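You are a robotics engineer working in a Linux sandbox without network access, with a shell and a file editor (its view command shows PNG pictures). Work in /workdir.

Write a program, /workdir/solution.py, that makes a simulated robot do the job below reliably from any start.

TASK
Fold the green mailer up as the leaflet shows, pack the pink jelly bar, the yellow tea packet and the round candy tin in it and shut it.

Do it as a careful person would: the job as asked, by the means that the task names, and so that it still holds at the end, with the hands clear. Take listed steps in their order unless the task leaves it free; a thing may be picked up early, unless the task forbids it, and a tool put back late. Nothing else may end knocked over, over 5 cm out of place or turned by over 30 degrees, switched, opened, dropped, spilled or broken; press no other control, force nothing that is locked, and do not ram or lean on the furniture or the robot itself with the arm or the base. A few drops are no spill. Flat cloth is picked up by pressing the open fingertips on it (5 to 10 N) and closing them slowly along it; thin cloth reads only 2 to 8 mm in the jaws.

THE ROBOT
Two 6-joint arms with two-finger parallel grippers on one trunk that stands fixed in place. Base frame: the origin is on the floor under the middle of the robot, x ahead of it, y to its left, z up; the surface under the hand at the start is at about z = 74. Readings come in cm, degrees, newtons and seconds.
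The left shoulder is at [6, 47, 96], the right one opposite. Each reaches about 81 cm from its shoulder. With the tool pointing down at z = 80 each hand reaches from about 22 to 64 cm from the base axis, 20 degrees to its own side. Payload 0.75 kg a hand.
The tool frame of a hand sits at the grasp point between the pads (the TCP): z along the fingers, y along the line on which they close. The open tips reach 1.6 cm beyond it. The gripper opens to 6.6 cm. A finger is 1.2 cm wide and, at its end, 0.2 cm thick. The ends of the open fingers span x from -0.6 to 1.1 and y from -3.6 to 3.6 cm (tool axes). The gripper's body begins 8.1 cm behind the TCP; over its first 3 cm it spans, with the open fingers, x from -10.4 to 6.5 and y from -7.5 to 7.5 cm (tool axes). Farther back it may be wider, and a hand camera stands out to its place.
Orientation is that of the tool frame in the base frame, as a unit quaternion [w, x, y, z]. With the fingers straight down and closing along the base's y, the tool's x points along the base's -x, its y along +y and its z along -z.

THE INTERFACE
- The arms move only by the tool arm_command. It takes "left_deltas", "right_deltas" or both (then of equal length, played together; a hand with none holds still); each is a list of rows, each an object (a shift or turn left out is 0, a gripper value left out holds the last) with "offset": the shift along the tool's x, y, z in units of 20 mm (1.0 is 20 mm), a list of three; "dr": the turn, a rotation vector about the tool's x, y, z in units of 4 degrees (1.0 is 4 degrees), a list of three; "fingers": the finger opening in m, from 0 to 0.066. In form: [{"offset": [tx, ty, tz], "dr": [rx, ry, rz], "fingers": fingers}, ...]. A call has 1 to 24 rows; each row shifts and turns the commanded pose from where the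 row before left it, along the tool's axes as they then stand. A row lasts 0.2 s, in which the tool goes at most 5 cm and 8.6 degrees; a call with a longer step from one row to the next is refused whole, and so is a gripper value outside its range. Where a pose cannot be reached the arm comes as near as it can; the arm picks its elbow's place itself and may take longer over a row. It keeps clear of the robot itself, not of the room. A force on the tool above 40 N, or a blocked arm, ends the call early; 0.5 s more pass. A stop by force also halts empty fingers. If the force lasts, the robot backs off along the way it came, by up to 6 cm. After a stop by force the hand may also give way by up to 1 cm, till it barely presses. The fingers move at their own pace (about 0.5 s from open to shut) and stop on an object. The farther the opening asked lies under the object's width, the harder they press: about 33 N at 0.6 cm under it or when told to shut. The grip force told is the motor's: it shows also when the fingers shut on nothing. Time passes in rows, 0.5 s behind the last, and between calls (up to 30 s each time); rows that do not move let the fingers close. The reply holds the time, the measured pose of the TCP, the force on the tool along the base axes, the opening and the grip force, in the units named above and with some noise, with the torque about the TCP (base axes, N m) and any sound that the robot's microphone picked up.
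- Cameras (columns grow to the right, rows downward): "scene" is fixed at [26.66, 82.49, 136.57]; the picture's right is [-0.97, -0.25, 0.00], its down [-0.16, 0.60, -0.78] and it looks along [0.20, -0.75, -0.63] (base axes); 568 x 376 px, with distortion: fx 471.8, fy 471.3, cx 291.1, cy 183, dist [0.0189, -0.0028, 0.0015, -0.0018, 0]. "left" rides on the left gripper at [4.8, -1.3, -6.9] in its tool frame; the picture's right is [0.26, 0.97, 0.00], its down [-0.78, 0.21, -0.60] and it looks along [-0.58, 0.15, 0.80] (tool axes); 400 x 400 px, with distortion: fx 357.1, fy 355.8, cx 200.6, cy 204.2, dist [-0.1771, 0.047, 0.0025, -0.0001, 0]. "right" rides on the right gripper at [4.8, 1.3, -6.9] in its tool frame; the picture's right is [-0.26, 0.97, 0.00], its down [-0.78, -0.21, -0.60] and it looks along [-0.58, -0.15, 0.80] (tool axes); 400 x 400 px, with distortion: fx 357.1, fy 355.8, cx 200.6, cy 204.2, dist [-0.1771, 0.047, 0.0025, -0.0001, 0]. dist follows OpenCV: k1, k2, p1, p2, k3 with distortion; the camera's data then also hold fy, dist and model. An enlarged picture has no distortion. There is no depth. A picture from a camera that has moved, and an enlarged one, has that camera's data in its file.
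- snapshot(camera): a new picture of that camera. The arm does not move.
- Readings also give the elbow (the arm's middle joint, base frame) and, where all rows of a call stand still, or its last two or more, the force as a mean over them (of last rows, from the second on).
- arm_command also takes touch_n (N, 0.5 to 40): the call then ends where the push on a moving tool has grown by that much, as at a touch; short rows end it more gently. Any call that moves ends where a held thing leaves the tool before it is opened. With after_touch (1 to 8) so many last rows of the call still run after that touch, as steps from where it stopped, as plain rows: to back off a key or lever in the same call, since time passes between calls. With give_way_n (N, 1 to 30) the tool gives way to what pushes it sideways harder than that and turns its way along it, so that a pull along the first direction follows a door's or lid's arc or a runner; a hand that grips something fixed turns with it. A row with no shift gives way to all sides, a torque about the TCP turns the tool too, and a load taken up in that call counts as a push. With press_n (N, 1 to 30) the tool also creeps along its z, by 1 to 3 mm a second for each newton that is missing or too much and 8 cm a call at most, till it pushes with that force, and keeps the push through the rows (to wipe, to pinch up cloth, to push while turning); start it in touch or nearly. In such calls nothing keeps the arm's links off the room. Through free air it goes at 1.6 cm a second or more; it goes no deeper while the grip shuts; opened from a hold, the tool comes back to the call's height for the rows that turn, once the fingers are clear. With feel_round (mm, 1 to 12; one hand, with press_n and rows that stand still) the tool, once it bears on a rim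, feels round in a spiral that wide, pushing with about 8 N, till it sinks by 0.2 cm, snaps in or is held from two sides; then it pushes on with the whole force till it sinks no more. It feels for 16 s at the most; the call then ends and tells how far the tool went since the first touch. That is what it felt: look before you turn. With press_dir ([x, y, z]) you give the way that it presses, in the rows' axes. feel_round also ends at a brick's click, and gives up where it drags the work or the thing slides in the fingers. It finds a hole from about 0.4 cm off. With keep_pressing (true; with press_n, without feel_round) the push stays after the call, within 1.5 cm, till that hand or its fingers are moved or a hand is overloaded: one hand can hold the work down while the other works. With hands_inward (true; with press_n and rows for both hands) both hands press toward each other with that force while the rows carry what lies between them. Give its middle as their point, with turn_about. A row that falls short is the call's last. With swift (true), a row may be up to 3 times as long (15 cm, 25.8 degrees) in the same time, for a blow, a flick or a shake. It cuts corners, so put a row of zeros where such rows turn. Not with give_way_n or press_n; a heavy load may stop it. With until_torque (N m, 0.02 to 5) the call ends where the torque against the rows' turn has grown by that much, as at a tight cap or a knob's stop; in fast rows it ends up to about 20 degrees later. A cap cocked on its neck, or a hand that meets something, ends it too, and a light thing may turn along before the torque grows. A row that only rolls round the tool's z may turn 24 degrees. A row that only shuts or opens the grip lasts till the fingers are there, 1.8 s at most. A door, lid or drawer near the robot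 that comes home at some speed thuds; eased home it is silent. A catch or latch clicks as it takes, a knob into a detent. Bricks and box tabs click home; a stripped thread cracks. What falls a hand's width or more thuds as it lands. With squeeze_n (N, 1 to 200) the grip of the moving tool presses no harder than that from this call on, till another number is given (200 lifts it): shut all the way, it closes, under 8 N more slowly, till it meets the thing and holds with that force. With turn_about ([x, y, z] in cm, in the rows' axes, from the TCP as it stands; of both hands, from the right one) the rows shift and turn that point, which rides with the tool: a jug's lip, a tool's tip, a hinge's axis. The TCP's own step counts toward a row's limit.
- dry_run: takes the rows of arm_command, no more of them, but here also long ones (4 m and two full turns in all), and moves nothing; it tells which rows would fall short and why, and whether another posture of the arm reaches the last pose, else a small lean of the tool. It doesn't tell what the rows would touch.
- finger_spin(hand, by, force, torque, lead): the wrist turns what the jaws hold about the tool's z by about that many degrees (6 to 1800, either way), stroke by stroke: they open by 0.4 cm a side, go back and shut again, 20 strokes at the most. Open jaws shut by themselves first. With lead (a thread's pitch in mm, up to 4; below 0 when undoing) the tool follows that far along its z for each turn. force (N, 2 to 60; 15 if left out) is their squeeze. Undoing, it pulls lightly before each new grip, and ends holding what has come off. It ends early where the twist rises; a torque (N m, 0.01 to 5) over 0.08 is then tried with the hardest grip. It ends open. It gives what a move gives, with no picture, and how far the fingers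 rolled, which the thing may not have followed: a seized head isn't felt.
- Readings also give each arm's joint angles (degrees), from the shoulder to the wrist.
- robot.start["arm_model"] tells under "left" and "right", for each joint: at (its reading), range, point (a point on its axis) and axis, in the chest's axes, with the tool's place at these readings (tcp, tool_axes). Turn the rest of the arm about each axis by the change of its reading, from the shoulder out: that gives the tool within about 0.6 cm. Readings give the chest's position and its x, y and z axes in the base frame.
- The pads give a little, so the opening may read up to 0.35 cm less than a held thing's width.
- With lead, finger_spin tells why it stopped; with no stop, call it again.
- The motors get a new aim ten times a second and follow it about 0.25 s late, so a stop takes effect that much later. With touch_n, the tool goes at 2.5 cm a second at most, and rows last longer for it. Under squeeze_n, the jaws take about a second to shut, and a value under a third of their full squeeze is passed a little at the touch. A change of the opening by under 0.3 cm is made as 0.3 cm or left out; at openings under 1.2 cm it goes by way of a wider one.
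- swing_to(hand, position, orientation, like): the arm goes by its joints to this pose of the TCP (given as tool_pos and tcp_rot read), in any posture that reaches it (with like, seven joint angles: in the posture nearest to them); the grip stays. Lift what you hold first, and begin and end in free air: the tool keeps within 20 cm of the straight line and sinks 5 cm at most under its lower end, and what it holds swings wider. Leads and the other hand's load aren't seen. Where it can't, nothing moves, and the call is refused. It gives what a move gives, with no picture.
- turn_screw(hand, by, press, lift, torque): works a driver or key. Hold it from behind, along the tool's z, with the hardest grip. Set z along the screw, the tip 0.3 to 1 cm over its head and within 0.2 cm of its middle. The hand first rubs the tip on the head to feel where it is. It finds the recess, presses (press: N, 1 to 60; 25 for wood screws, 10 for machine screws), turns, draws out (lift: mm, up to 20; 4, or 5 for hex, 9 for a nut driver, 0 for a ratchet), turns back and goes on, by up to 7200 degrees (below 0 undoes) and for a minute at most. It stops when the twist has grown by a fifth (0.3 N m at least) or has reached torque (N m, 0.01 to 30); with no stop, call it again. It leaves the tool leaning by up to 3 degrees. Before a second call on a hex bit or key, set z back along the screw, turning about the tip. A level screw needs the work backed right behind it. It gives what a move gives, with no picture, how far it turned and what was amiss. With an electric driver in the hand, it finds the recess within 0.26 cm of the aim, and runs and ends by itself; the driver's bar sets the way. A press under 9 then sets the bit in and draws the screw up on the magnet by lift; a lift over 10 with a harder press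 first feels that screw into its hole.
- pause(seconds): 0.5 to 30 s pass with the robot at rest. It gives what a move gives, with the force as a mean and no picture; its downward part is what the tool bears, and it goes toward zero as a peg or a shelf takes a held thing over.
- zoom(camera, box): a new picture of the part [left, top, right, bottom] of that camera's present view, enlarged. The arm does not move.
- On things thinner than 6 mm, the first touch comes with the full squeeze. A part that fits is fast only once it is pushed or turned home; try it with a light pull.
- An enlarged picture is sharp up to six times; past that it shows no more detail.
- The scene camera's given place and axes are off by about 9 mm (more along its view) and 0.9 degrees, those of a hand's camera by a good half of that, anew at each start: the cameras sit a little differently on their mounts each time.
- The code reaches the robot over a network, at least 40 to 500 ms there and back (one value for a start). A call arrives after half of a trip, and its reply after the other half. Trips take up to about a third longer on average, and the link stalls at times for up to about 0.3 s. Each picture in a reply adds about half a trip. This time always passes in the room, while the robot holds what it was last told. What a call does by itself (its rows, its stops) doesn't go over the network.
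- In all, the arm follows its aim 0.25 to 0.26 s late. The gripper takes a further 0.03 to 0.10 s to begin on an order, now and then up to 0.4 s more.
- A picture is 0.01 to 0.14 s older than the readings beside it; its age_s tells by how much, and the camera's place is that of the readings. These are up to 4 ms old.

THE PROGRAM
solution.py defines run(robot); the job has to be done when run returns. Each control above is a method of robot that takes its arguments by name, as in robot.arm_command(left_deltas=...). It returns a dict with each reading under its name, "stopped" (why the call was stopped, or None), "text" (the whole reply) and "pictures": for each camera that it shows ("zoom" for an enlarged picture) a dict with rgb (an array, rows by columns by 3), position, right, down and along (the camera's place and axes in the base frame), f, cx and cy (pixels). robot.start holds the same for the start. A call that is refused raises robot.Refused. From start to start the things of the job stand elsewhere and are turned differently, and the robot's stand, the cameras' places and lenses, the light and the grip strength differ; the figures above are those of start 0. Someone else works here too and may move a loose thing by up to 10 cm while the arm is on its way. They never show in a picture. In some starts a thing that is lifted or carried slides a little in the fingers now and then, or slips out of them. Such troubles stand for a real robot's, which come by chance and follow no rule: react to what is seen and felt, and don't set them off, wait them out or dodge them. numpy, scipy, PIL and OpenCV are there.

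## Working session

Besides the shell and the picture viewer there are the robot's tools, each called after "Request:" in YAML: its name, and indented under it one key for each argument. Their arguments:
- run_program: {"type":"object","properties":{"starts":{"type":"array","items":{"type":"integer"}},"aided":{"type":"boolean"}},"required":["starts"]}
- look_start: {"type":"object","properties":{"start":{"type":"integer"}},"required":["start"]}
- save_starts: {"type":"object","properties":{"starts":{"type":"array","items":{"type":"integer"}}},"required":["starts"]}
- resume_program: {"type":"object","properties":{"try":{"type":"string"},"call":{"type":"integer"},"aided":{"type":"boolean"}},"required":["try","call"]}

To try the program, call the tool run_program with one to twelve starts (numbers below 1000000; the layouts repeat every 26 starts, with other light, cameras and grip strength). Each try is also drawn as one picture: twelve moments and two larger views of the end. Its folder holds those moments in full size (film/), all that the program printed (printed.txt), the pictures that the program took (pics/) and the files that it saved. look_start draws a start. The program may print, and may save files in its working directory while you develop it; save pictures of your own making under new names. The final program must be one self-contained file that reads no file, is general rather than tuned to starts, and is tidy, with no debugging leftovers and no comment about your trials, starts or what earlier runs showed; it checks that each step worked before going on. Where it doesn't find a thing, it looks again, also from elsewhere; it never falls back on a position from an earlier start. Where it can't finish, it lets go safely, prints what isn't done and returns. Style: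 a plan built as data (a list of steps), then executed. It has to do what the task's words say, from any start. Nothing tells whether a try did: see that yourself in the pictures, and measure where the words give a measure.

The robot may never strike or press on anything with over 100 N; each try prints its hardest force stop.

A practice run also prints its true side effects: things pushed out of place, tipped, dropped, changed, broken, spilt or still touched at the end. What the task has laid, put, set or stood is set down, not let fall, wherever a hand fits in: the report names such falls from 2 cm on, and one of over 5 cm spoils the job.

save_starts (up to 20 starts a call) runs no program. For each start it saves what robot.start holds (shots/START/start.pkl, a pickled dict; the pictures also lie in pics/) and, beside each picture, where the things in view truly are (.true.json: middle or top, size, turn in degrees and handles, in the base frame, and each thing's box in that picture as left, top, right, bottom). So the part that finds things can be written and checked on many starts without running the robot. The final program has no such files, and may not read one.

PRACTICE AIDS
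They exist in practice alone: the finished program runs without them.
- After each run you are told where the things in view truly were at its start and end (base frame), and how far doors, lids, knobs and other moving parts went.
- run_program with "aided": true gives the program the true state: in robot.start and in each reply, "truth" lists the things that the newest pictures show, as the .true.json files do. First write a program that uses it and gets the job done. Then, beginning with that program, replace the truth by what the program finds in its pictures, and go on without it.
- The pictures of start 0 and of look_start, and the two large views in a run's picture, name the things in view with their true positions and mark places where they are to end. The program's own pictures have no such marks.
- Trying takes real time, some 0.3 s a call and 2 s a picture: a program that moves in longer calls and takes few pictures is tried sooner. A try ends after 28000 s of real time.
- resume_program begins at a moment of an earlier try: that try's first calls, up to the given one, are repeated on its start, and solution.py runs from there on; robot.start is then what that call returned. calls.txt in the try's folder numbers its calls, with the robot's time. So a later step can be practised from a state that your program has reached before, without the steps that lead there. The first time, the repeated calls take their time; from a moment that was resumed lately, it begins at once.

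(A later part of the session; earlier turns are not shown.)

View /workdir/runs/076_start95/film.png

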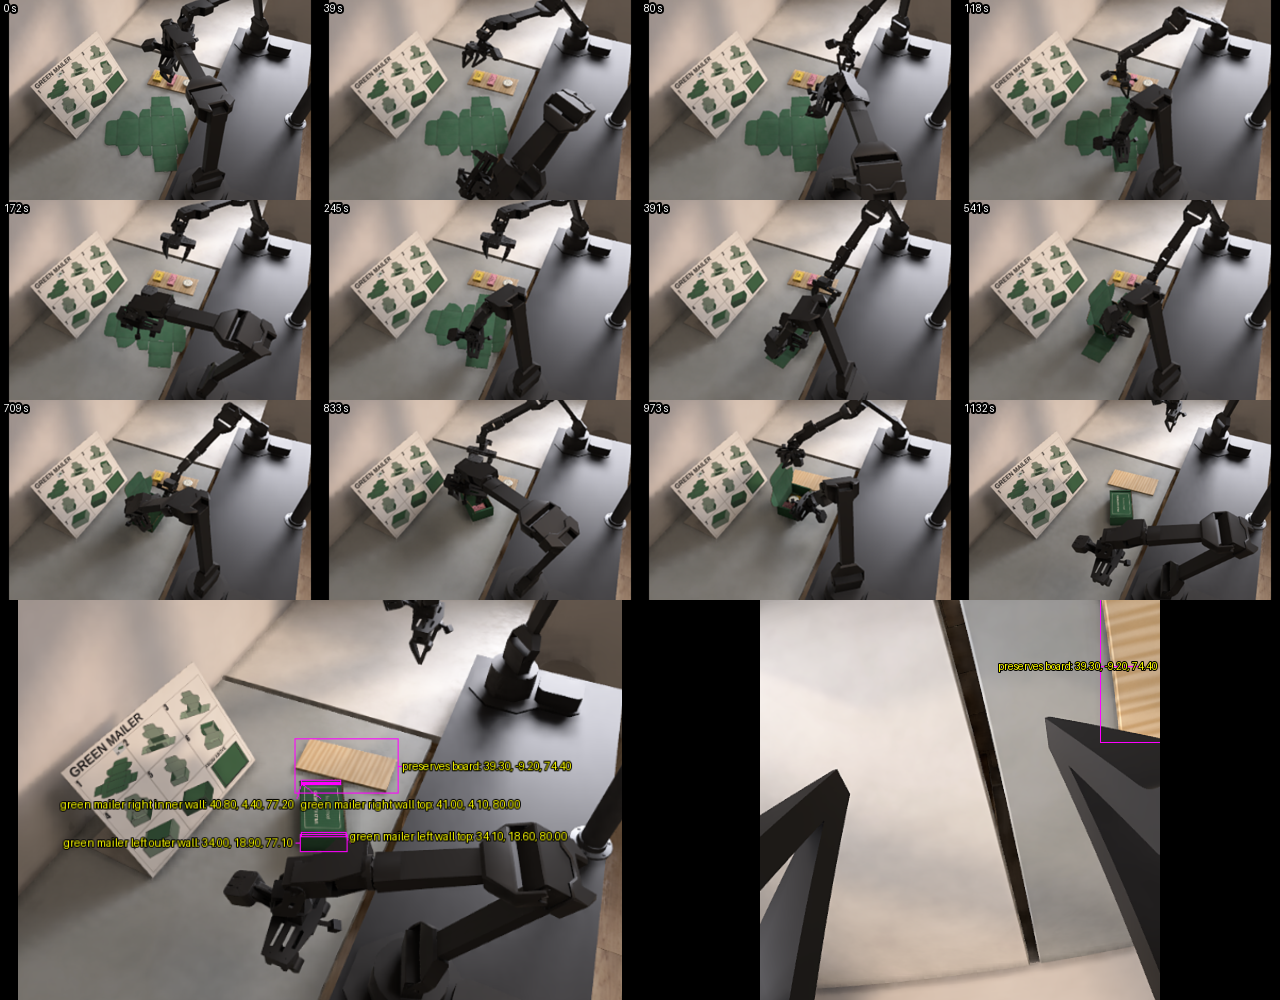

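```bash
cd /workdir && cat src/arm.py src/model.py src/motion.py
```

```text
from contextlib import suppress
from copy import copy
from functools import lru_cache, partial
from itertools import combinations, product

import cv2
import numpy as np
from scipy.ndimage import map_coordinates
from scipy.optimize import least_squares, minimize
from scipy.spatial import ConvexHull, KDTree
from scipy.spatial.transform import Rotation

HANDS = ("left", "right")
TABLE_Z = 74.0
UP = np.array([0.0, 0.0, 1.0])


def unit(v):
    v = np.asarray(v, float)
    return v / np.linalg.norm(v)


def rot(vector):
    return cv2.Rodrigues(np.asarray(vector, float))[0]


def rotvec(matrix):
    return Rotation.from_matrix(matrix).as_rotvec()


def rx(a):
    c, s = np.cos(a), np.sin(a)
    return np.array([[1, 0, 0], [0, c, -s], [0, s, c]])


def ry(a):
    c, s = np.cos(a), np.sin(a)
    return np.array([[c, 0, s], [0, 1, 0], [-s, 0, c]])


def rz(a):
    c, s = np.cos(a), np.sin(a)
    return np.array([[c, -s, 0], [s, c, 0], [0, 0, 1]])


def frame(R=np.eye(3), p=(0, 0, 0)):
    T = np.eye(4)
    T[:3, :3], T[:3, 3] = R, p
    return T


def inverse(T):
    return frame(T[:3, :3].T, -T[:3, :3].T @ T[:3, 3])


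def apply(T, points):
    return np.asarray(points, float) @ T[:3, :3].T + T[:3, 3]


def blend(A, B, t):
    turn = rotvec(A[:3, :3].T @ B[:3, :3])
    return frame(A[:3, :3] @ rot(turn * t), A[:3, 3] + (B[:3, 3] - A[:3, 3]) * t)


def gap(A, B):
    """Distance (cm) and angle (degrees) between two poses."""
    cosine = (np.trace(A[:3, :3].T @ B[:3, :3]) - 1) / 2
    return np.linalg.norm(A[:3, 3] - B[:3, 3]), np.degrees(np.arccos(np.clip(cosine, -1, 1)))


class Kinematics:
    """One arm's joints (radians), in the sense of the right arm; the left arm is its mirror image."""

    FLANGE = ry(np.pi / 2)
    STIFFNESS = np.array([150, 265, 227, 30, 37, 10.4])

    def __init__(self, hand, start):
        model = start["arm_model"][hand]
        points = np.array(model["point"])
        self.sense = np.array([-1, 1, 1, -1, 1, -1] if hand == "left" else [1] * 6)
        self.shoulder = points[1] + np.round(start["chest position"], 1)
        upper = points[3] - points[1]
        self.upper = np.linalg.norm(upper)
        self.kink = np.arctan2(np.hypot(*upper[:2]), upper[2]) - np.radians(model["at"][1])
        self.fore = np.linalg.norm(points[5] - points[3])
        self.wrist = np.linalg.norm(np.array(model["tcp"]) - points[5])
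        self.limits = np.radians(np.delete(model["range"], 2, axis=0))

    def joints(self, reading):
        return np.radians(np.delete(reading, 2)) * self.sense

    def links(self, q):
        """The elbow, the wrist's centre and the tool's pose."""
        base = rz(q[0])
        elbow = self.shoulder + base @ ry(q[1] + self.kink) @ UP * self.upper
        fore = base @ ry(q[1] + q[2] - np.pi / 2)
        wrist = elbow + fore[:, 0] * self.fore
        hand = fore @ rx(q[3]) @ ry(q[4]) @ rx(q[5])
        return elbow, wrist, frame(hand @ self.FLANGE, wrist + hand[:, 0] * self.wrist)

    def pose(self, q):
        return self.links(q)[2]

    def give(self, q, point, force):
        """How far the soft joints' aims must lie ahead for the tool to push with this force at this point."""
        local = apply(inverse(self.pose(q)), point)
        levers = np.array([apply(self.pose(q + 1e-4 * step), local) - point for step in np.eye(6)]) / 1e-4
        return levers @ force / 100 / self.STIFFNESS

    def solve_all(self, poses):
        """For tool poses (elbow up, wrist bent down): the joints, and how far (cm) each is within reach."""
        w = poses[..., :3, 3] - poses[..., :3, 2] * self.wrist - self.shoulder
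        spare = self.upper + self.fore - np.linalg.norm(w, axis=-1)
        reach = np.clip(self.upper + self.fore - spare, 15, self.upper + self.fore - 1e-6)
        inner = np.arccos((self.upper ** 2 + reach ** 2 - self.fore ** 2) / (2 * self.upper * reach))
        q0 = np.arctan2(w[..., 1], w[..., 0])
        q1 = np.arctan2(np.hypot(w[..., 0], w[..., 1]), w[..., 2]) - inner - self.kink
        q2 = np.arccos((reach ** 2 - self.upper ** 2 - self.fore ** 2) / (2 * self.upper * self.fore)) + self.kink
        c0, s0, c, s = np.cos(q0), np.sin(q0), np.sin(q1 + q2), -np.cos(q1 + q2)
        fore = np.stack([c0 * c, s0 * c, -s, -s0, c0, 0 * c, c0 * s, s0 * s, c], axis=-1).reshape(*q0.shape, 3, 3)
        M = fore @ poses[..., :3, :3] @ self.FLANGE.T
        return np.stack([q0, q1, q2, np.arctan2(M[..., 1, 0], -M[..., 2, 0]), np.arccos(np.clip(M[..., 0, 0], -1, 1)),
                         np.arctan2(M[..., 0, 1], M[..., 0, 2])], axis=-1), spare

    def solve(self, pose):
        """The joints for one pose, or None out of reach."""
        q, spare = self.solve_all(pose)
        return q if spare > 0.05 else None


# The mailer's frame: origin on the table under the middle of its floor, x toward the lid, y to the left.
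CARD = 0.3


def mirrored(half):
    return half + [(x, -y) for x, y in reversed(half)]


def mailer_panels():
    """name -> (parent, a point of the crease, the direction away from it, outline) in the flat blank."""
    notch = [(-10.87 + np.cos(a), np.sin(a)) for a in np.linspace(np.pi / 2, 0.2, 5)]
    corner = [(23.6 + 2.2 * np.cos(a), 4.5 + 2.2 * np.sin(a)) for a in np.linspace(0, np.pi / 2, 6)]
    ear = [(5.4, 8.0), (10.6, 8.0), (10.45, 10.2), (9.0, 12.55), (5.8, 12.55), (5.4, 12.1)]
    wing = [(11.15, 7.2), (20.0, 7.2), (18.3, 11.85), (15.2, 11.85), (13.6, 10.85), (12.3, 9.7), (11.5, 8.5)]
    panels = {
        "floor": (None, (0, 0), (0, 0), mirrored([(5.15, 8.33), (-5.15, 8.33)])),
        "front": ("floor", (-5.15, 0), (-1, 0), mirrored([(-5.15, 8.0), (-10.87, 8.0)] + notch)),
        "back": ("floor", (5.15, 0), (1, 0), mirrored([(10.95, 8.0), (5.15, 8.0)])),
        "lid": ("back", (10.95, 0), (1, 0), mirrored([(20.8, 7.2), (10.95, 7.2)])),
        "flap": ("lid", (20.8, 0), (1, 0), mirrored(corner + [(20.8, 6.7)])),
    }
    for side, s in (("left", 1), ("right", -1)):
        for name, parent, crease, outline in (
                ("front ear", "front", 8.0, [(-x, y) for x, y in ear]),
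                ("back ear", "back", 8.0, ear),
                ("wing", "lid", 7.2, wing),
                ("outer", "floor", 8.33, [(-5.2, 8.33), (5.2, 8.33), (5.2, 14.13), (-5.2, 14.13)]),
                ("top", side + " outer", 14.13, [(-4.8, 14.13), (4.8, 14.13), (4.8, 14.79), (-4.8, 14.79)]),
                ("inner", side + " top", 14.79, [(-4.8, 14.79), (4.8, 14.79), (4.5, 20.44), (-4.5, 20.44)])):
            panels[f"{side} {name}"] = (parent, (0, s * crease), (0, s), [(x, s * y) for x, y in outline])
    return panels


PANELS = mailer_panels()
NAMES = list(PANELS)
SLOTS = [[(x, s * y) for x, y in ((-1.1, 7.44), (1.1, 7.44), (1.1, 7.92), (-1.1, 7.92))] for s in (1, -1)]
GRID, GRID_ORIGIN = 40, np.array([-12.0, -22.0])


def panel_chart():
    """The flat blank as a raster of panel numbers (-1: no card)."""
    chart = np.full((44 * GRID, 40 * GRID), -1, np.int16)
    shapes = [(PANELS[name][3], k) for k, name in enumerate(NAMES)] + [(slot, -1) for slot in SLOTS]
    for outline, number in shapes:
        cv2.fillPoly(chart, [np.round((np.array(outline) - GRID_ORIGIN) * GRID).astype(np.int32)], number)
    return chart


CHART = panel_chart()


def panel_at(xy):
    x, y = (np.clip((xy[..., k] - GRID_ORIGIN[k]) * GRID + 0.5, 0, CHART.shape[1 - k] - 1).astype(int) for k in (0, 1))
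    return CHART[y, x]


def edge_samples(spacing=0.35):
    """Points on the panels' outlines: panel number, place, outward direction, and whether the card is cut there."""
    found = []
    for outline, number in [(PANELS[name][3], k) for k, name in enumerate(NAMES)] + [(slot, 0) for slot in SLOTS]:
        corners = np.array(outline)
        for a, b in zip(corners, np.roll(corners, -1, axis=0)):
            count = int(round(np.linalg.norm(b - a) / spacing))
            for k in range(count):
                point, normal = a + (b - a) * (k + 0.5) / count, unit([b[1] - a[1], a[0] - b[0]])
                for outward in (normal, -normal):
                    beyond = panel_at(point + 0.07 * outward)
                    if panel_at(point - 0.07 * outward) == number != beyond:
                        found.append([number, *point, *outward, beyond < 0, k % 2])
    found = np.array(found)
    return found[:, 0].astype(int), found[:, 1:3], found[:, 3:5], found[:, 5] > 0, found[:, 6] > 0


EDGE_PANEL, EDGE_POINT, EDGE_OUT, EDGE_CUT, EDGE_ODD = edge_samples()
CORNERS = np.array([[*corner, CARD / 2, 1] for name in NAMES for corner in PANELS[name][3]])
CORNER_PANEL = np.array([k for k, name in enumerate(NAMES) for _ in PANELS[name][3]])


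def panel_frames(folds, base=np.eye(4)):
    """For each panel, the transform from the flat blank to its place with these folds (degrees)."""
    frames = {"floor": base}
    for name, (parent, crease, away, _) in PANELS.items():
        if parent:
            R = rot(np.array([away[1], -away[0], 0.0]) * np.radians(folds.get(name, 0.0)))
            pivot = np.array([*crease, CARD / 2])
            frames[name] = frames[parent] @ frame(R, pivot - R @ pivot)
    return frames


def cast(frames, origin, rays):
    """For each ray: how far (in ray lengths) it goes before it meets card, and whether that is a green face."""
    T = np.array([frames[name] for name in NAMES])
    eye, way = np.einsum("pij,pi->pj", T[:, :3, :3], origin - T[:, :3, 3]), rays @ T[:, :3, :3]
    levels = np.where(eye[:, 2] > CARD / 2, *np.linspace((CARD, 0), (0, CARD), 4).T[..., None])
    t = (levels - eye[:, 2])[..., None] / np.where(np.abs(way[..., 2]) < 1e-6, 1e-6, way[..., 2])
    hit = (t > 0) & (panel_at(eye[:, None, :2] + t[..., None] * way[..., :2]) == np.arange(len(T))[:, None])
    depth = np.where(hit, t, np.inf).min(axis=1)
    return depth.min(axis=0), np.isfinite(depth[0]) & (depth.argmin(axis=0) == 0)


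def cuboid(x, y, z):
    return np.array([[a, b, c] for a in x for b in y for c in z], float)


ITEMS = {"jelly bar": (8.0, 3.4, 1.8), "tea packet": (6.6, 4.4, 1.8), "candy tin": (5.0, 5.0, 1.8)}
BOARD = (12.0, 25.0, 0.9)


def block(size):
    return cuboid(*np.outer(size[:2], (-0.5, 0.5)), (0, size[2]))


def slab(size):
    """Points on the top of a block."""
    return cuboid(*(np.linspace(-side / 2, side / 2, int(side / 0.7) + 2) for side in size[:2]), size[2:])


TIP = np.array([0.25, 0.0, 1.7])


def hand_hulls(hand, opening):
    """The gripper as convex parts (corner points in the tool's frame)."""
    half = opening / 2
    sections = [(TIP[2], (-0.35, 0.85), (0.0, 0.2)), (-3.6, (-2.3, 2.0), (0.4, 2.45)), (-5.3, (-2.9, 2.6), (0.55, 2.55)),
                (-7.0, (-1.9, 1.9), (0.6, 2.55))]
    finger = np.vstack([cuboid(x, (half + y[0], half + y[1]), [z]) for z, x, y in sections])
    side = -1.4 if hand == "left" else 1.4
    return [finger, finger * [1, -1, 1], cuboid((-2, 2), (-7.5, 7.5), (-6.9, -9.5)),
            cuboid((-3.6, 3.3), (-3, 3), (-8.3, -20)), cuboid((2, 6.5), (side - 1.2, side + 1.2), (-6.5, -8.8)),
            np.vstack([cuboid([x], (-2.2, 2.2), [z]) for x, z in ((-10.2, -8.1), (-11.7, -10.6), (-7.5, -13), (-3.6, -12.5), (-6.3, -10))])]


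def hull_planes(points):
    return np.unique(ConvexHull(points).equations.round(4), axis=0)


def wire(points, spacing=1.0):
    """Points along the edges of a convex body."""
    edges = {tuple(sorted(pair)) for face in ConvexHull(points).simplices for pair in combinations(face, 2)}
    return np.vstack([np.linspace(points[a], points[b], int(np.linalg.norm(points[a] - points[b]) / spacing) + 2)
                      for a, b in edges])


@lru_cache(None)
def hand_shape(hand, opening):
    """The gripper's parts as planes, its corners, and points on its edges."""
    hulls = hand_hulls(hand, opening)
    return [hull_planes(hull) for hull in hulls], np.vstack(hulls), np.vstack([wire(hull, 1.5) for hull in hulls])


def card_points(spacing=0.8):
    grid = np.stack(np.meshgrid(np.arange(-11, 26, spacing), np.arange(-21, 21, spacing)), axis=-1).reshape(-1, 2)
    flat = np.vstack([grid, (EDGE_POINT - 0.1 * EDGE_OUT)[EDGE_CUT][::2]])
    return {name: np.insert(flat[panel_at(flat) == k], 2, CARD / 2, axis=1) for k, name in enumerate(NAMES)}


CARD_POINTS = card_points()
OUTLINES = {name: np.insert(np.vstack([np.linspace(a, b, int(np.hypot(*np.subtract(a, b)) / 2.4) + 1, endpoint=False)
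                                       for a, b in zip(outline, outline[1:] + outline[:1])]), 2, 0, axis=1)
            for name, (*_, outline) in PANELS.items()}


class Trouble(Exception):
    """A step did not work and cannot be repeated."""


class Stopped(Trouble):
    """A move was cut short."""


def off_body(hand, pose, opening, margin=0.0):
    x, _, z = apply(pose, hand_shape(hand, np.ceil(opening))[2]).T
    return not np.any((x < 17.8 + margin) & (z < 83.8 + margin))


class Arm:
    """Keeps track of one arm's commanded pose and aims past each joint's friction and sag."""

    def __init__(self, hand, start):
        self.hand = hand
        self.kin = Kinematics(hand, start)
        self.trim = np.zeros((2, 6))
        self.way = np.zeros(6)
        self.offset = np.zeros(6)
        self.read(start)
        self.aim = self.pose.copy()
        self.opening = 6.6
        self.goal = None
        self.unsure = True

    def read(self, reply):
        w, x, y, z = reply[self.hand + "_tcp_rot"]
        self.pose = frame(Rotation.from_quat([x, y, z, w]).as_matrix(), reply[self.hand + "_tool_pos"])
        self.q = self.kin.joints(reply[self.hand + "_joint angles"])
        solved = self.kin.solve(self.pose)
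        if solved is not None and np.abs(solved - self.q).max() < np.radians(0.4):
            self.q = (self.q + 2 * solved) / 3
        self.width = reply[self.hand + "_gripper_width"]
        self.grip = reply[self.hand + "_gripper_force"]
        self.force = np.array(reply[self.hand + "_force"])

    def lose(self):
        """After a stop the commanded pose is only roughly known."""
        self.aim, self.goal, self.unsure = self.kin.pose(self.q + self.lead(self.q, 0) / 2), None, True

    @property
    def true(self):
        return self.kin.pose(self.q + self.offset)

    def solve(self, pose):
        q = self.kin.solve(pose)
        return None if q is None else q - self.offset

    def allows(self, q, opening):
        """Whether the robot takes an aim for these true joint angles: in range, not at full stretch, clear of its body."""
        limits = np.maximum(np.radians([360, 69, 360, 170, 120, 170]), np.abs(self.q) + 1e-3)
        if q is None or np.any(np.abs(q - self.offset) > limits):
            return False
        if q[2] - self.offset[2] < min(self.kin.kink + 0.2, self.q[2] - 1e-3):
            return False
        return off_body(self.hand, self.kin.pose(q - self.offset), opening, 0.6)

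    def lead(self, q, way):
        """How far the command must lie ahead of the joints for them to move this way (0: to rest)."""
        reach = np.hypot(*(self.kin.links(q)[1] - self.kin.shoulder)[:2])
        rising = np.radians([0.2, -0.15, 0.12, 0.2, 0.2, 0.2]) + self.trim[0]
        falling = np.radians([-0.18, -0.1 - 0.044 * reach, -0.7, -0.18, -0.33, -0.22]) + self.trim[1]
        return (rising + falling) / 2 + way * (rising - falling) / 2

    def commands(self, last, path, rest):
        """Commanded poses that make the joints follow a path of joint angles."""
        aims = []
        for q in path:
            step = q - last
            moving = np.abs(step) > np.radians(0.03)
            self.way = np.where(moving, np.sign(step), self.way)
            last = np.where(moving, q, last)
            aims.append(self.kin.pose(q + self.lead(q, self.way)))
        if rest:
            aims += [aims[-1]] * 2 + [self.kin.pose(path[-1] + self.lead(path[-1], 0.4 * self.way))]
        return aims

    def learn(self, start, goal):
        """After a move through free air: take over part of what the joints have missed."""
        for j in np.flatnonzero(np.abs(self.q - start) > np.radians(0.15)):
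            miss = np.clip(goal[j] - self.q[j], -0.006, 0.006)
            self.trim[0 if self.way[j] > 0 else 1, j] += 0.3 * miss
        self.trim = np.clip(self.trim, -0.01, 0.01)

    def row(self, aim, opening):
        shift = self.aim[:3, :3].T @ (aim[:3, 3] - self.aim[:3, 3])
        turn = np.degrees(rotvec(self.aim[:3, :3].T @ aim[:3, :3]))
        self.aim = aim
        return {"offset": (shift / 2).tolist(), "dr": (turn / 4).tolist(), "fingers": float(np.clip(opening, 0, 6.6)) / 100}


class Arms:
    """Plays paths of tool poses, as the motors read them, on one or both arms."""

    def __init__(self, robot):
        self.robot = robot
        self.arm = {hand: Arm(hand, robot.start) for hand in HANDS}
        self.text = ""

    def __getitem__(self, hand):
        return self.arm[hand]

    def take(self, reply):
        for arm in self.arm.values():
            arm.read(reply)
        self.text += reply["text"]
        return reply

    def swing(self, hand, q):
        """Go by the joints; this also sets the commanded pose to a known value."""
        arm = self.arm[hand]
        pose, like = arm.kin.pose(q), np.insert(np.degrees(q) * arm.kin.sense, 2, 0.0)
        x, y, z, w = Rotation.from_matrix(pose[:3, :3]).as_quat()
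        self.take(self.robot.swing_to(hand=hand, position=pose[:3, 3].tolist(), orientation=[w, x, y, z],
                                      like=like.tolist()))
        arm.aim, arm.goal, arm.unsure = pose.copy(), None, False

    def settle(self, hand):
        """In free air: where the hand is not where it was sent, set its commanded pose anew."""
        arm = self.arm[hand]
        if arm.unsure or arm.goal is not None and np.any(np.array(gap(arm.kin.pose(arm.goal), arm.pose)) > (0.8, 2.5)):
            try:
                self.swing(hand, arm.q + arm.lead(arm.q, 0))
            except self.robot.Refused:
                arm.unsure = True
            arm.goal = arm.q

    def play(self, paths, openings=None, pushes=None, rest=True, free=False, **options):
        """Each path has one pose a row; openings (cm) are one value or one a row."""
        count = max(len(path) for path in paths.values())
        aims, grips, joints, before = {}, {}, {}, {}
        for hand, path in paths.items():
            arm = self.arm[hand]
            joints[hand] = [arm.solve(pose) for pose in list(path) + [path[-1]] * (count - len(path))]
            if any(q is None for q in joints[hand]):
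                raise Trouble(f"the {hand} hand does not reach")
            for k, (point, force) in enumerate((pushes or {}).get(hand, [])):
                if np.any(force):
                    joints[hand][k] = joints[hand][k] + arm.kin.give(joints[hand][k] + arm.offset, point, force)
            joints[hand][len(path):] = [joints[hand][len(path) - 1]] * (count - len(path))
            before[hand] = arm.q if arm.goal is None else arm.goal
            arm.goal = joints[hand][-1]
            aims[hand] = arm.commands(before[hand], joints[hand], rest)
            grip = list(np.atleast_1d((openings or {}).get(hand, arm.opening)))
            grips[hand] = grip + [grip[-1]] * (len(aims[hand]) - len(grip))
            if not all(off_body(hand, aim, width) for aim, width in zip(aims[hand], grips[hand])):
                arm.goal = None
                raise Trouble(f"the {hand} hand would meet the robot")
            arm.opening = grip[-1]
        rows = {hand: [] for hand in paths}
        for k in range(len(next(iter(aims.values())))):
            starts = {hand: self.arm[hand].aim for hand in paths}
            parts = int(max(max(d / 4.8, a / 8.3) for d, a in (gap(starts[h], aims[h][k]) for h in paths))) + 1
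            for part in range(1, parts + 1):
                for hand in paths:
                    rows[hand].append(self.arm[hand].row(blend(starts[hand], aims[hand][k], part / parts), grips[hand][k]))
        total = len(next(iter(rows.values())))
        for chunk in np.array_split(np.arange(total), (total + 23) // 24):
            deltas = {hand + "_deltas": [rows[hand][k] for k in chunk] for hand in paths}
            reply = self.take(self.robot.arm_command(**deltas, **options))
            if reply["stopped"] or "out of reach" in reply["text"]:
                slipped = "left the tool" in (reply["stopped"] or "")
                for hand in paths if slipped else HANDS:
                    self.arm[hand].lose()
                if slipped:
                    return reply
                raise Stopped(reply["stopped"] or "a hand fell short")
        if free:
            for hand in paths:
                self.arm[hand].learn(before[hand], joints[hand][-1])
        return reply


def line(A, B, step=3.0, turn=7.0):
    """Poses from A (left out) to B, at most step cm and turn degrees apart."""
    distance, angle = gap(A, B)
    count = int(max(distance / step, angle / turn)) + 1
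    return [blend(A, B, (k + 1) / count) for k in range(count)]


def tool_axes(roll, lean=(0, 0)):
    """Fingers down with the hand's camera looking along the bearing roll (degrees); lean then moves
    the wrist over by so many degrees toward x and y."""
    return rot(np.radians([-lean[1], lean[0], 0])) @ rz(np.radians(roll)) @ np.diag([-1.0, 1.0, -1.0])
```

```bash
cd /workdir && cat src/cell.py
```

```text
# A key is one pose of a hand in the mailer's frame: the place of a fingertip (finger -1 or 1; 0 is midway between
# them), the hand's roll and lean, the opening, and the force with which the tip pushes.
POINT, ROLL, LEAN, OPENING, FINGER, PUSH = slice(0, 3), 3, slice(4, 6), 6, 7, slice(8, 11)
OPEN = 6.6


def key(point, roll=0, lean=(0, 0), opening=0, finger=0, push=(0, 0, 0)):
    return np.array([*point, roll, *lean, opening, finger, *push], float)


def moved(k, shift=(0, 0, 0), push=(0, 0, 0), opening=None):
    return key(k[POINT] + shift, k[ROLL], k[LEAN], k[OPENING] if opening is None else opening, k[FINGER], push)


def mirror(k, side):
    return k * [1, side, 1, side, 1, side, 1, side, 1, side, 1]


def key_pose(k):
    R = tool_axes(k[ROLL], k[LEAN])
    return frame(R, k[POINT] - R @ (TIP + [0, k[FINGER] * k[OPENING] / 2, 0]))


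def carried(k, T):
    """The key after a rigid motion."""
    axes = T[:3, :3] @ tool_axes(k[ROLL], k[LEAN])
    lean = np.degrees(np.arccos(min(-axes[2, 2], 1))) * unit(1e-9 - axes[:2, 2])
    rest = tool_axes(k[ROLL], lean).T @ axes
    return key(apply(T, k[POINT]), k[ROLL] - np.degrees(np.arctan2(rest[1, 0], rest[0, 0])), lean,
               k[OPENING], k[FINGER], k[PUSH])


def turned(k, point, turn):
    """The key turned about a point by a rotation vector (degrees)."""
    R = rot(np.radians(turn))
    return carried(k, frame(R, point - R @ point))


def set_on(k, level, force=0):
    """The key raised or lowered till the fingers bear on this level."""
    lowest = apply(key_pose(k), np.vstack(hand_hulls("left", k[OPENING])[:2]))[:, 2].min()
    return moved(k, (0, 0, level - lowest), (0, 0, -force))


def between(a, b, step, turn):
    count = int(max(np.linalg.norm(b[POINT] - a[POINT]) / step, gap(key_pose(a), key_pose(b))[1] / turn,
                    abs(b[ROLL] - a[ROLL]) / turn, abs(b[OPENING] - a[OPENING]) / 1.6,
                    np.abs(b[PUSH] - a[PUSH]).max() / 6)) + 1
    return [a + (b - a) * (k + 1) / count for k in range(count)]


def standing(places):
    """The mailer's frame for a place on the table (x, y, heading), or for each of several."""
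    x, y, heading = np.moveaxis(np.asarray(places, float), -1, 0)
    c, s, o = np.cos(np.radians(heading)), np.sin(np.radians(heading)), 0 * x
    return np.stack([c, -s, o, x, s, c, o, y, o, o, o + 1, o + TABLE_Z, o, o, o, o + 1], axis=-1).reshape(*x.shape, 4, 4)


def side_of(hand):
    return 1 if hand == "left" else -1


def other(hand):
    return HANDS[hand == "left"]


class Cell:
    """Both arms, what is known of the things on the table, and moves among them."""

    HOME = {"left": frame(tool_axes(0), (24, 52, 96)), "right": frame(tool_axes(0), (28, -30, 100))}

    def __init__(self, robot):
        self.robot = robot
        self.arms = Arms(robot)
        self.box = np.eye(4)
        self.folds = dict.fromkeys(NAMES[1:], 0.0)
        self.things = {}
        self.keys = {hand: key((0, 0, 30)) for hand in HANDS}
        self.load = {}
        self.idle = set(HANDS)
        self.staying = set()
        self.holder = None
        self.table_x = self.leaflet_x = self.board = None

    def arm_points(self, hand):
        arm = self.arms[hand]
        elbow, wrist, pose = arm.kin.links(arm.q + arm.offset)
        forearm = np.linspace(wrist, elbow, 12)[:, None] + 4 * np.vstack([np.eye(3), -np.eye(3)])
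        return np.vstack([apply(pose, hand_shape(hand, round(arm.opening))[2]), forearm.reshape(-1, 3)])

    def card_points(self, **folds):
        frames = panel_frames(self.folds | folds, self.box)
        return np.vstack([apply(frames[name], points) for name, points in CARD_POINTS.items()])

    def obstacles(self, hand):
        return np.vstack([self.card_points(), self.arm_points(other(hand)), *self.things.values()])

    def clearance(self, hand, pose, opening, cloud):
        planes, corners, _ = hand_shape(hand, round(2 * max(opening, self.arms[hand].width * (hand in self.load))) / 2)
        if hand in self.load:
            planes, corners = planes + [self.load[hand][0]], np.vstack([corners, self.load[hand][1]])
        local = apply(inverse(pose), cloud)
        local = local[(np.abs(local - [-2.5, 0, -9]) < [13, 11, 14]).all(axis=1)]
        x, _, z = apply(pose, corners).T
        gaps = [3.0, z.min() - TABLE_Z, (self.leaflet_x + 0.3 * (z - TABLE_Z) - x).min()]
        if len(local):
            gaps += [(local @ part[:, :3].T + part[:, 3]).max(axis=1).min() for part in planes]
        return min(gaps)

    def route(self, hand, goal, opening):
        """Joint paths through free air from where the hand is to a pose: away, across, and in."""
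        arm, cloud = self.arms[hand], self.obstacles(hand)
        ends = [arm.q + arm.offset, arm.kin.solve(goal)]
        if not arm.allows(ends[1], opening):
            raise Trouble(f"the {hand} hand does not reach")
        openings = [arm.opening, opening]

        def stretch(a, b):
            fine = [arm.kin.pose(a + (b - a) * t) for t in np.linspace(0, 1, 5)]
            count = int(4 * max(max(d / 3.8, t / 7.6) for d, t in map(gap, fine, fine[1:]))) + 1
            return list(np.linspace(a, b, count + 1)[1:])

        def free(a, b, widths, margins):
            count = 2 * len(stretch(a, b))
            for t in np.random.default_rng(0).permutation(count) + 1:
                q = a + (b - a) * t / count
                margin = margins[0] + (margins[1] - margins[0]) * t / count
                if any(not arm.allows(q, w) or self.clearance(hand, arm.kin.pose(q), w, cloud) < margin for w in widths):
                    return False
            return True

        gates = []
        for q, width in zip(ends, openings):
            pose = arm.kin.pose(q)
            near = min(self.clearance(hand, pose, width, cloud) - 0.3, 1.2)
            inward = unit((arm.kin.shoulder - pose[:3, 3]) * [1, 1, 0])
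            shifts = [UP * up - pose[:3, 2] * back + inward * pull
                      for up, back, pull in product((0, 2.5, 6, 11, 17), (0, 3, 8), (0, 6))]
            tries = [(np.linalg.norm(s), arm.kin.solve(frame(pose[:3, :3], pose[:3, 3] + s))) for s in shifts]
            gates.append([(cost, gate) for cost, gate in tries
                          if arm.allows(gate, width) and free(q, gate, [width], (min(near, 0.3), 1.2))])
        pairs = sorted(product(*gates), key=lambda pair: pair[0][0] + pair[1][0])
        for middle in ([], [arm.kin.solve(self.HOME[hand])]):
            for (_, first), (_, last) in pairs:
                stops = [first, *middle, last]
                if all(free(a, b, set(openings), (1.2, 1.2)) for a, b in zip(stops, stops[1:])):
                    away = stretch(ends[0], first) if first is not ends[0] else []
                    across = sum((stretch(a, b) for a, b in zip(stops, stops[1:])), [])
                    path = away + across + stretch(last, ends[1])
                    return [arm.kin.pose(q) for q in path], [openings[0]] * len(away) + [opening]
        raise Trouble(f"the {hand} hand finds no free way")

    def reach(self, hand, pose, opening):
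        self.arms.settle(hand)
        path, openings = self.route(hand, pose, opening)
        self.arms.play({hand: path}, {hand: openings}, free=True)

    def travel(self, hand, k):
        self.idle.discard(hand)
        self.reach(hand, self.box @ key_pose(k), k[OPENING])
        self.keys[hand] = k

    def park(self, hand):
        self.reach(hand, self.HOME[hand], OPEN)
        self.idle.add(hand)

    def make_way(self, hand, poses, *clouds):
        """Park the other hand if it is idle and near any of these poses or points."""
        if other(hand) in self.idle:
            own = np.vstack([*clouds, *(apply(pose, hand_shape(hand, OPEN)[2][::4]) for pose in poses)])
            if KDTree(self.arm_points(other(hand))).query(own, distance_upper_bound=5)[0].min() < 5:
                self.park(other(hand))

    def follow(self, hand, keys, step=1.5, turn=7.5, grip=None, rest=False, **options):
        """Move from the hand's last key through these, pushing as they say."""
        rows = []
        for k in keys:
            rows += between(self.keys[hand], k, step, turn)
            self.keys[hand] = k
        self.arms.play({hand: [self.box @ key_pose(k) for k in rows]},
                       {hand: [k[OPENING] for k in rows] if grip is None else grip},
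                       {hand: [(apply(self.box, k[POINT]), self.box[:3, :3] @ k[PUSH]) for k in rows]}, rest, **options)

    def regrip(self, hand):
        """Note where a gripping hand truly is on the mailer."""
        k = self.keys[hand]
        self.keys[hand] = carried(k, inverse(self.box) @ self.arms[hand].true @ inverse(key_pose(k)))
        return self.keys[hand]

    def play(self, moves):
        for hand, keys, options in moves:
            self.make_way(hand, [self.box @ key_pose(k) for k in keys])
            if options is None:
                self.travel(hand, keys[0])
            else:
                self.follow(hand, keys, **options)

    def body_margin(self, places, points):
        """For each place of the mailer (x, y, heading): how far these points of its frame keep from the robot's body."""
        columns, index = np.unique(places * [1, 0, 1], axis=0, return_inverse=True)
        x = standing(columns)[:, 0] @ np.insert(points, 3, 1, axis=1).T
        return np.maximum(x - 18.4, points[:, 2] - 10.4).min(axis=1)[index.ravel()]

    def margins(self, places, points):
        """Likewise: how far they keep from the leaflet, and from the board with its things."""
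        points = np.insert(points[points[:, 2] < points[:, 2].min() + 14], 3, 1, axis=1).T
        boxes, height = standing(places), points[2]
        u, v = (np.abs(row @ boxes @ points) for row in inverse(self.board)[:2])
        outside = np.maximum(u - BOARD[0] / 2, v - BOARD[1] / 2)
        over_board, over_items = (np.minimum(height - top, 8 * (height - top)) for top in (1, 2.8))
        return np.array([self.leaflet_x + 0.3 * height - boxes[:, 0] @ points,
                         np.minimum(np.maximum(outside, over_board), np.maximum(outside + 1.5, over_items))]).min(axis=2)

    def card_room(self, places):
        frames = panel_frames(self.folds)
        outline = np.vstack([apply(frames[name], points) for name, points in OUTLINES.items()])
        leaflet, board = self.margins(places, outline)
        return np.array([self.body_margin(places, outline) + 0.9, leaflet + 1, np.minimum(board - 0.5, 4 * board),
                         places[:, 0] - self.table_x - 3])

    def joint_rooms(self, hand, paths):
        """For each path of tool poses: the room that it has in the arm's reach and in its joints' ranges."""
        arm = self.arms[hand]
        q, spare = arm.kin.solve_all(paths)
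        q = np.degrees(q - arm.offset)
        rolls = q[..., [3, 5]]
        flips = (np.abs(np.diff(rolls, axis=1, prepend=rolls[:, :1])) > 150).any(axis=2)
        turn = np.where(flips, -12, 170 - np.abs(rolls).max(axis=2))
        return np.array([(spare - 1) / 1.5, (68.5 - q[..., 1]) / 2, np.minimum(q[..., 4] - 10, 120 - q[..., 4]) / 3,
                         np.where(turn > 0, turn * np.sin(np.radians(q[..., 4])) / 2, turn / 3)]).min(axis=2)

    def hand_rooms(self, hand, moves, places):
        """For each place of the mailer: the room that this hand's moves have in its joints' ranges and among things.
        A fingertip may push only on the table, and not straight away from the shoulder, where it would dig in."""
        arm, runs = self.arms[hand], []
        for mover, stops, options in moves:
            for k in stops if mover == hand else ():
                runs += [[k]] if options is None or not runs else [runs.pop() + between(last, k, 6, 15)]
                last = k
        if not runs:
            return np.full((1, len(places)), 9.0)
        boxes, keys = standing(places), sum(runs, [])
        joints = np.min([self.joint_rooms(hand, boxes[:, None] @ list(map(key_pose, run))) for run in runs], axis=0)
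        poses, shapes = np.array(list(map(key_pose, keys))), [hand_shape(hand, round(k[OPENING])) for k in keys]
        q, _ = arm.kin.solve_all(boxes[joints.min(axis=0).argmax()] @ poses)
        aims = [pose @ inverse(arm.kin.pose(true)) @ arm.kin.pose(true - arm.offset) for pose, true in zip(poses, q)]
        rooms = [joints, self.body_margin(places, np.vstack([apply(aim, shape[2]) for aim, shape in zip(aims, shapes)])),
                 self.margins(places, np.vstack([apply(pose, shape[1]) for pose, shape in zip(poses, shapes)]))]
        for k in keys:
            if k[PUSH].any():
                tip, push = boxes[:, :2] @ [*k[POINT], 1], boxes[:, :2, :2] @ k[PUSH][:2]
                outward = tip - arm.kin.shoulder[:2]
                digging = np.sum(push * outward, axis=1) / np.linalg.norm(outward, axis=1) / np.linalg.norm(k[PUSH])
                rooms += [tip[:, 0] - self.table_x + 1, 12 * (0.7 - digging)]
        return np.vstack(rooms)

    def way_room(self, places, grips):
        """The room on the way to each of these places for the card and for hands with these keys."""
        ways = np.linspace(self.place(), places, 7, axis=1)
        rooms = [self.card_room(ways[:, 1:-1].reshape(-1, 3))[2:].min(axis=0).reshape(len(places), -1).min(axis=1) + 1.5]
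        for hand, k in (grips or {}).items():
            joints = self.joint_rooms(hand, standing(ways) @ key_pose(k))
            rooms += list(joints + np.minimum(0.7 + 2 * joints, 0.7))
        return np.min(rooms, axis=0)

    def room(self, moves, places=None):
        """The least room (cm) that these moves have where the mailer stands, or that they and the card would have
        at each of these places."""
        where = self.place()[None] if places is None else places
        rooms = np.vstack([self.hand_rooms(hand, moves, where) for hand in HANDS])
        return rooms.min() if places is None else np.vstack([rooms, self.card_room(places)]).min(axis=0)

    def place(self):
        return np.array([*self.box[:2, 3], np.degrees(np.arctan2(self.box[1, 0], self.box[0, 0]))])

    def way_to(self, place):
        """Places on the way there, clear of the robot's body and of the leaflet."""
        places = np.linspace(self.place(), place, int(np.linalg.norm((place - self.place()) / [1.3, 1.3, 4.5])) + 2)
        body, leaflet = np.minimum(self.card_room(places[1:-1])[:2], 0)
        places[1:-1, 0] += np.clip(leaflet - body, -3, 3)
        return places

    def drag(self, place, hands, lift=0.3):
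        """Draw the mailer to a place with these hands, which keep their places on it and their pushes."""
        boxes, paths, pushes = [standing(step) for step in self.way_to(place)], {}, {}
        for hand in hands:
            k = self.keys[hand]
            paths[hand] = [box @ key_pose(moved(k, lift * UP)) for box in boxes] + [boxes[-1] @ key_pose(moved(k, -lift / 3 * UP))]
            tips = np.array([apply(box, k[POINT]) for box in boxes])
            pull = 0.5 * np.linalg.norm(k[PUSH]) * unit(tips[-1] - tips[0] + 1e-6)
            pushes[hand] = [(tip, k[PUSH] + pull) for tip in (*tips, tips[-1])]
        self.make_way(hands[0], paths[hands[0]], apply(boxes[-1] @ inverse(self.box), self.card_points()[::9]))
        self.arms.play(paths, None, pushes)
        self.box = self.arms[hands[0]].true @ inverse(key_pose(self.keys[hands[0]])) if self.holder else boxes[-1]
        self.box = standing(self.place())

    def spot(self, moves, grips=None, headings=range(-50, 61, 10), enough=1.5):
        """The mailer's present place if these moves have enough room there, else a better one near it that hands with
        these keys can draw it to; and the room."""
        here = self.place()
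        allowed = min(headings) - 4 < here[2] < max(headings) + 4
        if allowed and self.room(moves) >= enough:
            return here, self.room(moves)
        places = np.array(list(product(np.arange(26, 53, 2.0), np.arange(-6, 31, 3.0), headings)))
        rough = np.minimum(self.room([(hand, keys[-1:], None) for hand, keys, _ in moves], places), self.way_room(places, grips))
        places = places[rough > min(rough.max(), 2) - 3]
        for _ in range(2):
            places = np.vstack([here, places]) if allowed else places
            effort = np.linalg.norm((places - here) / [1, 1, 4], axis=1)
            rooms = np.minimum(self.room(moves, places), np.where(effort > 0, self.way_room(places, grips), 9))
            order = np.argsort(0.04 * effort + 0.4 * (effort > 0) - np.minimum(rooms, 2.2))
            best = places[order[0]], rooms[order[0]]
            places = (places[order[:4], None] + list(product((-1, 0, 1), (-1.5, 0, 1.5), (-4, 0, 4)))).reshape(-1, 3)
        return best
```

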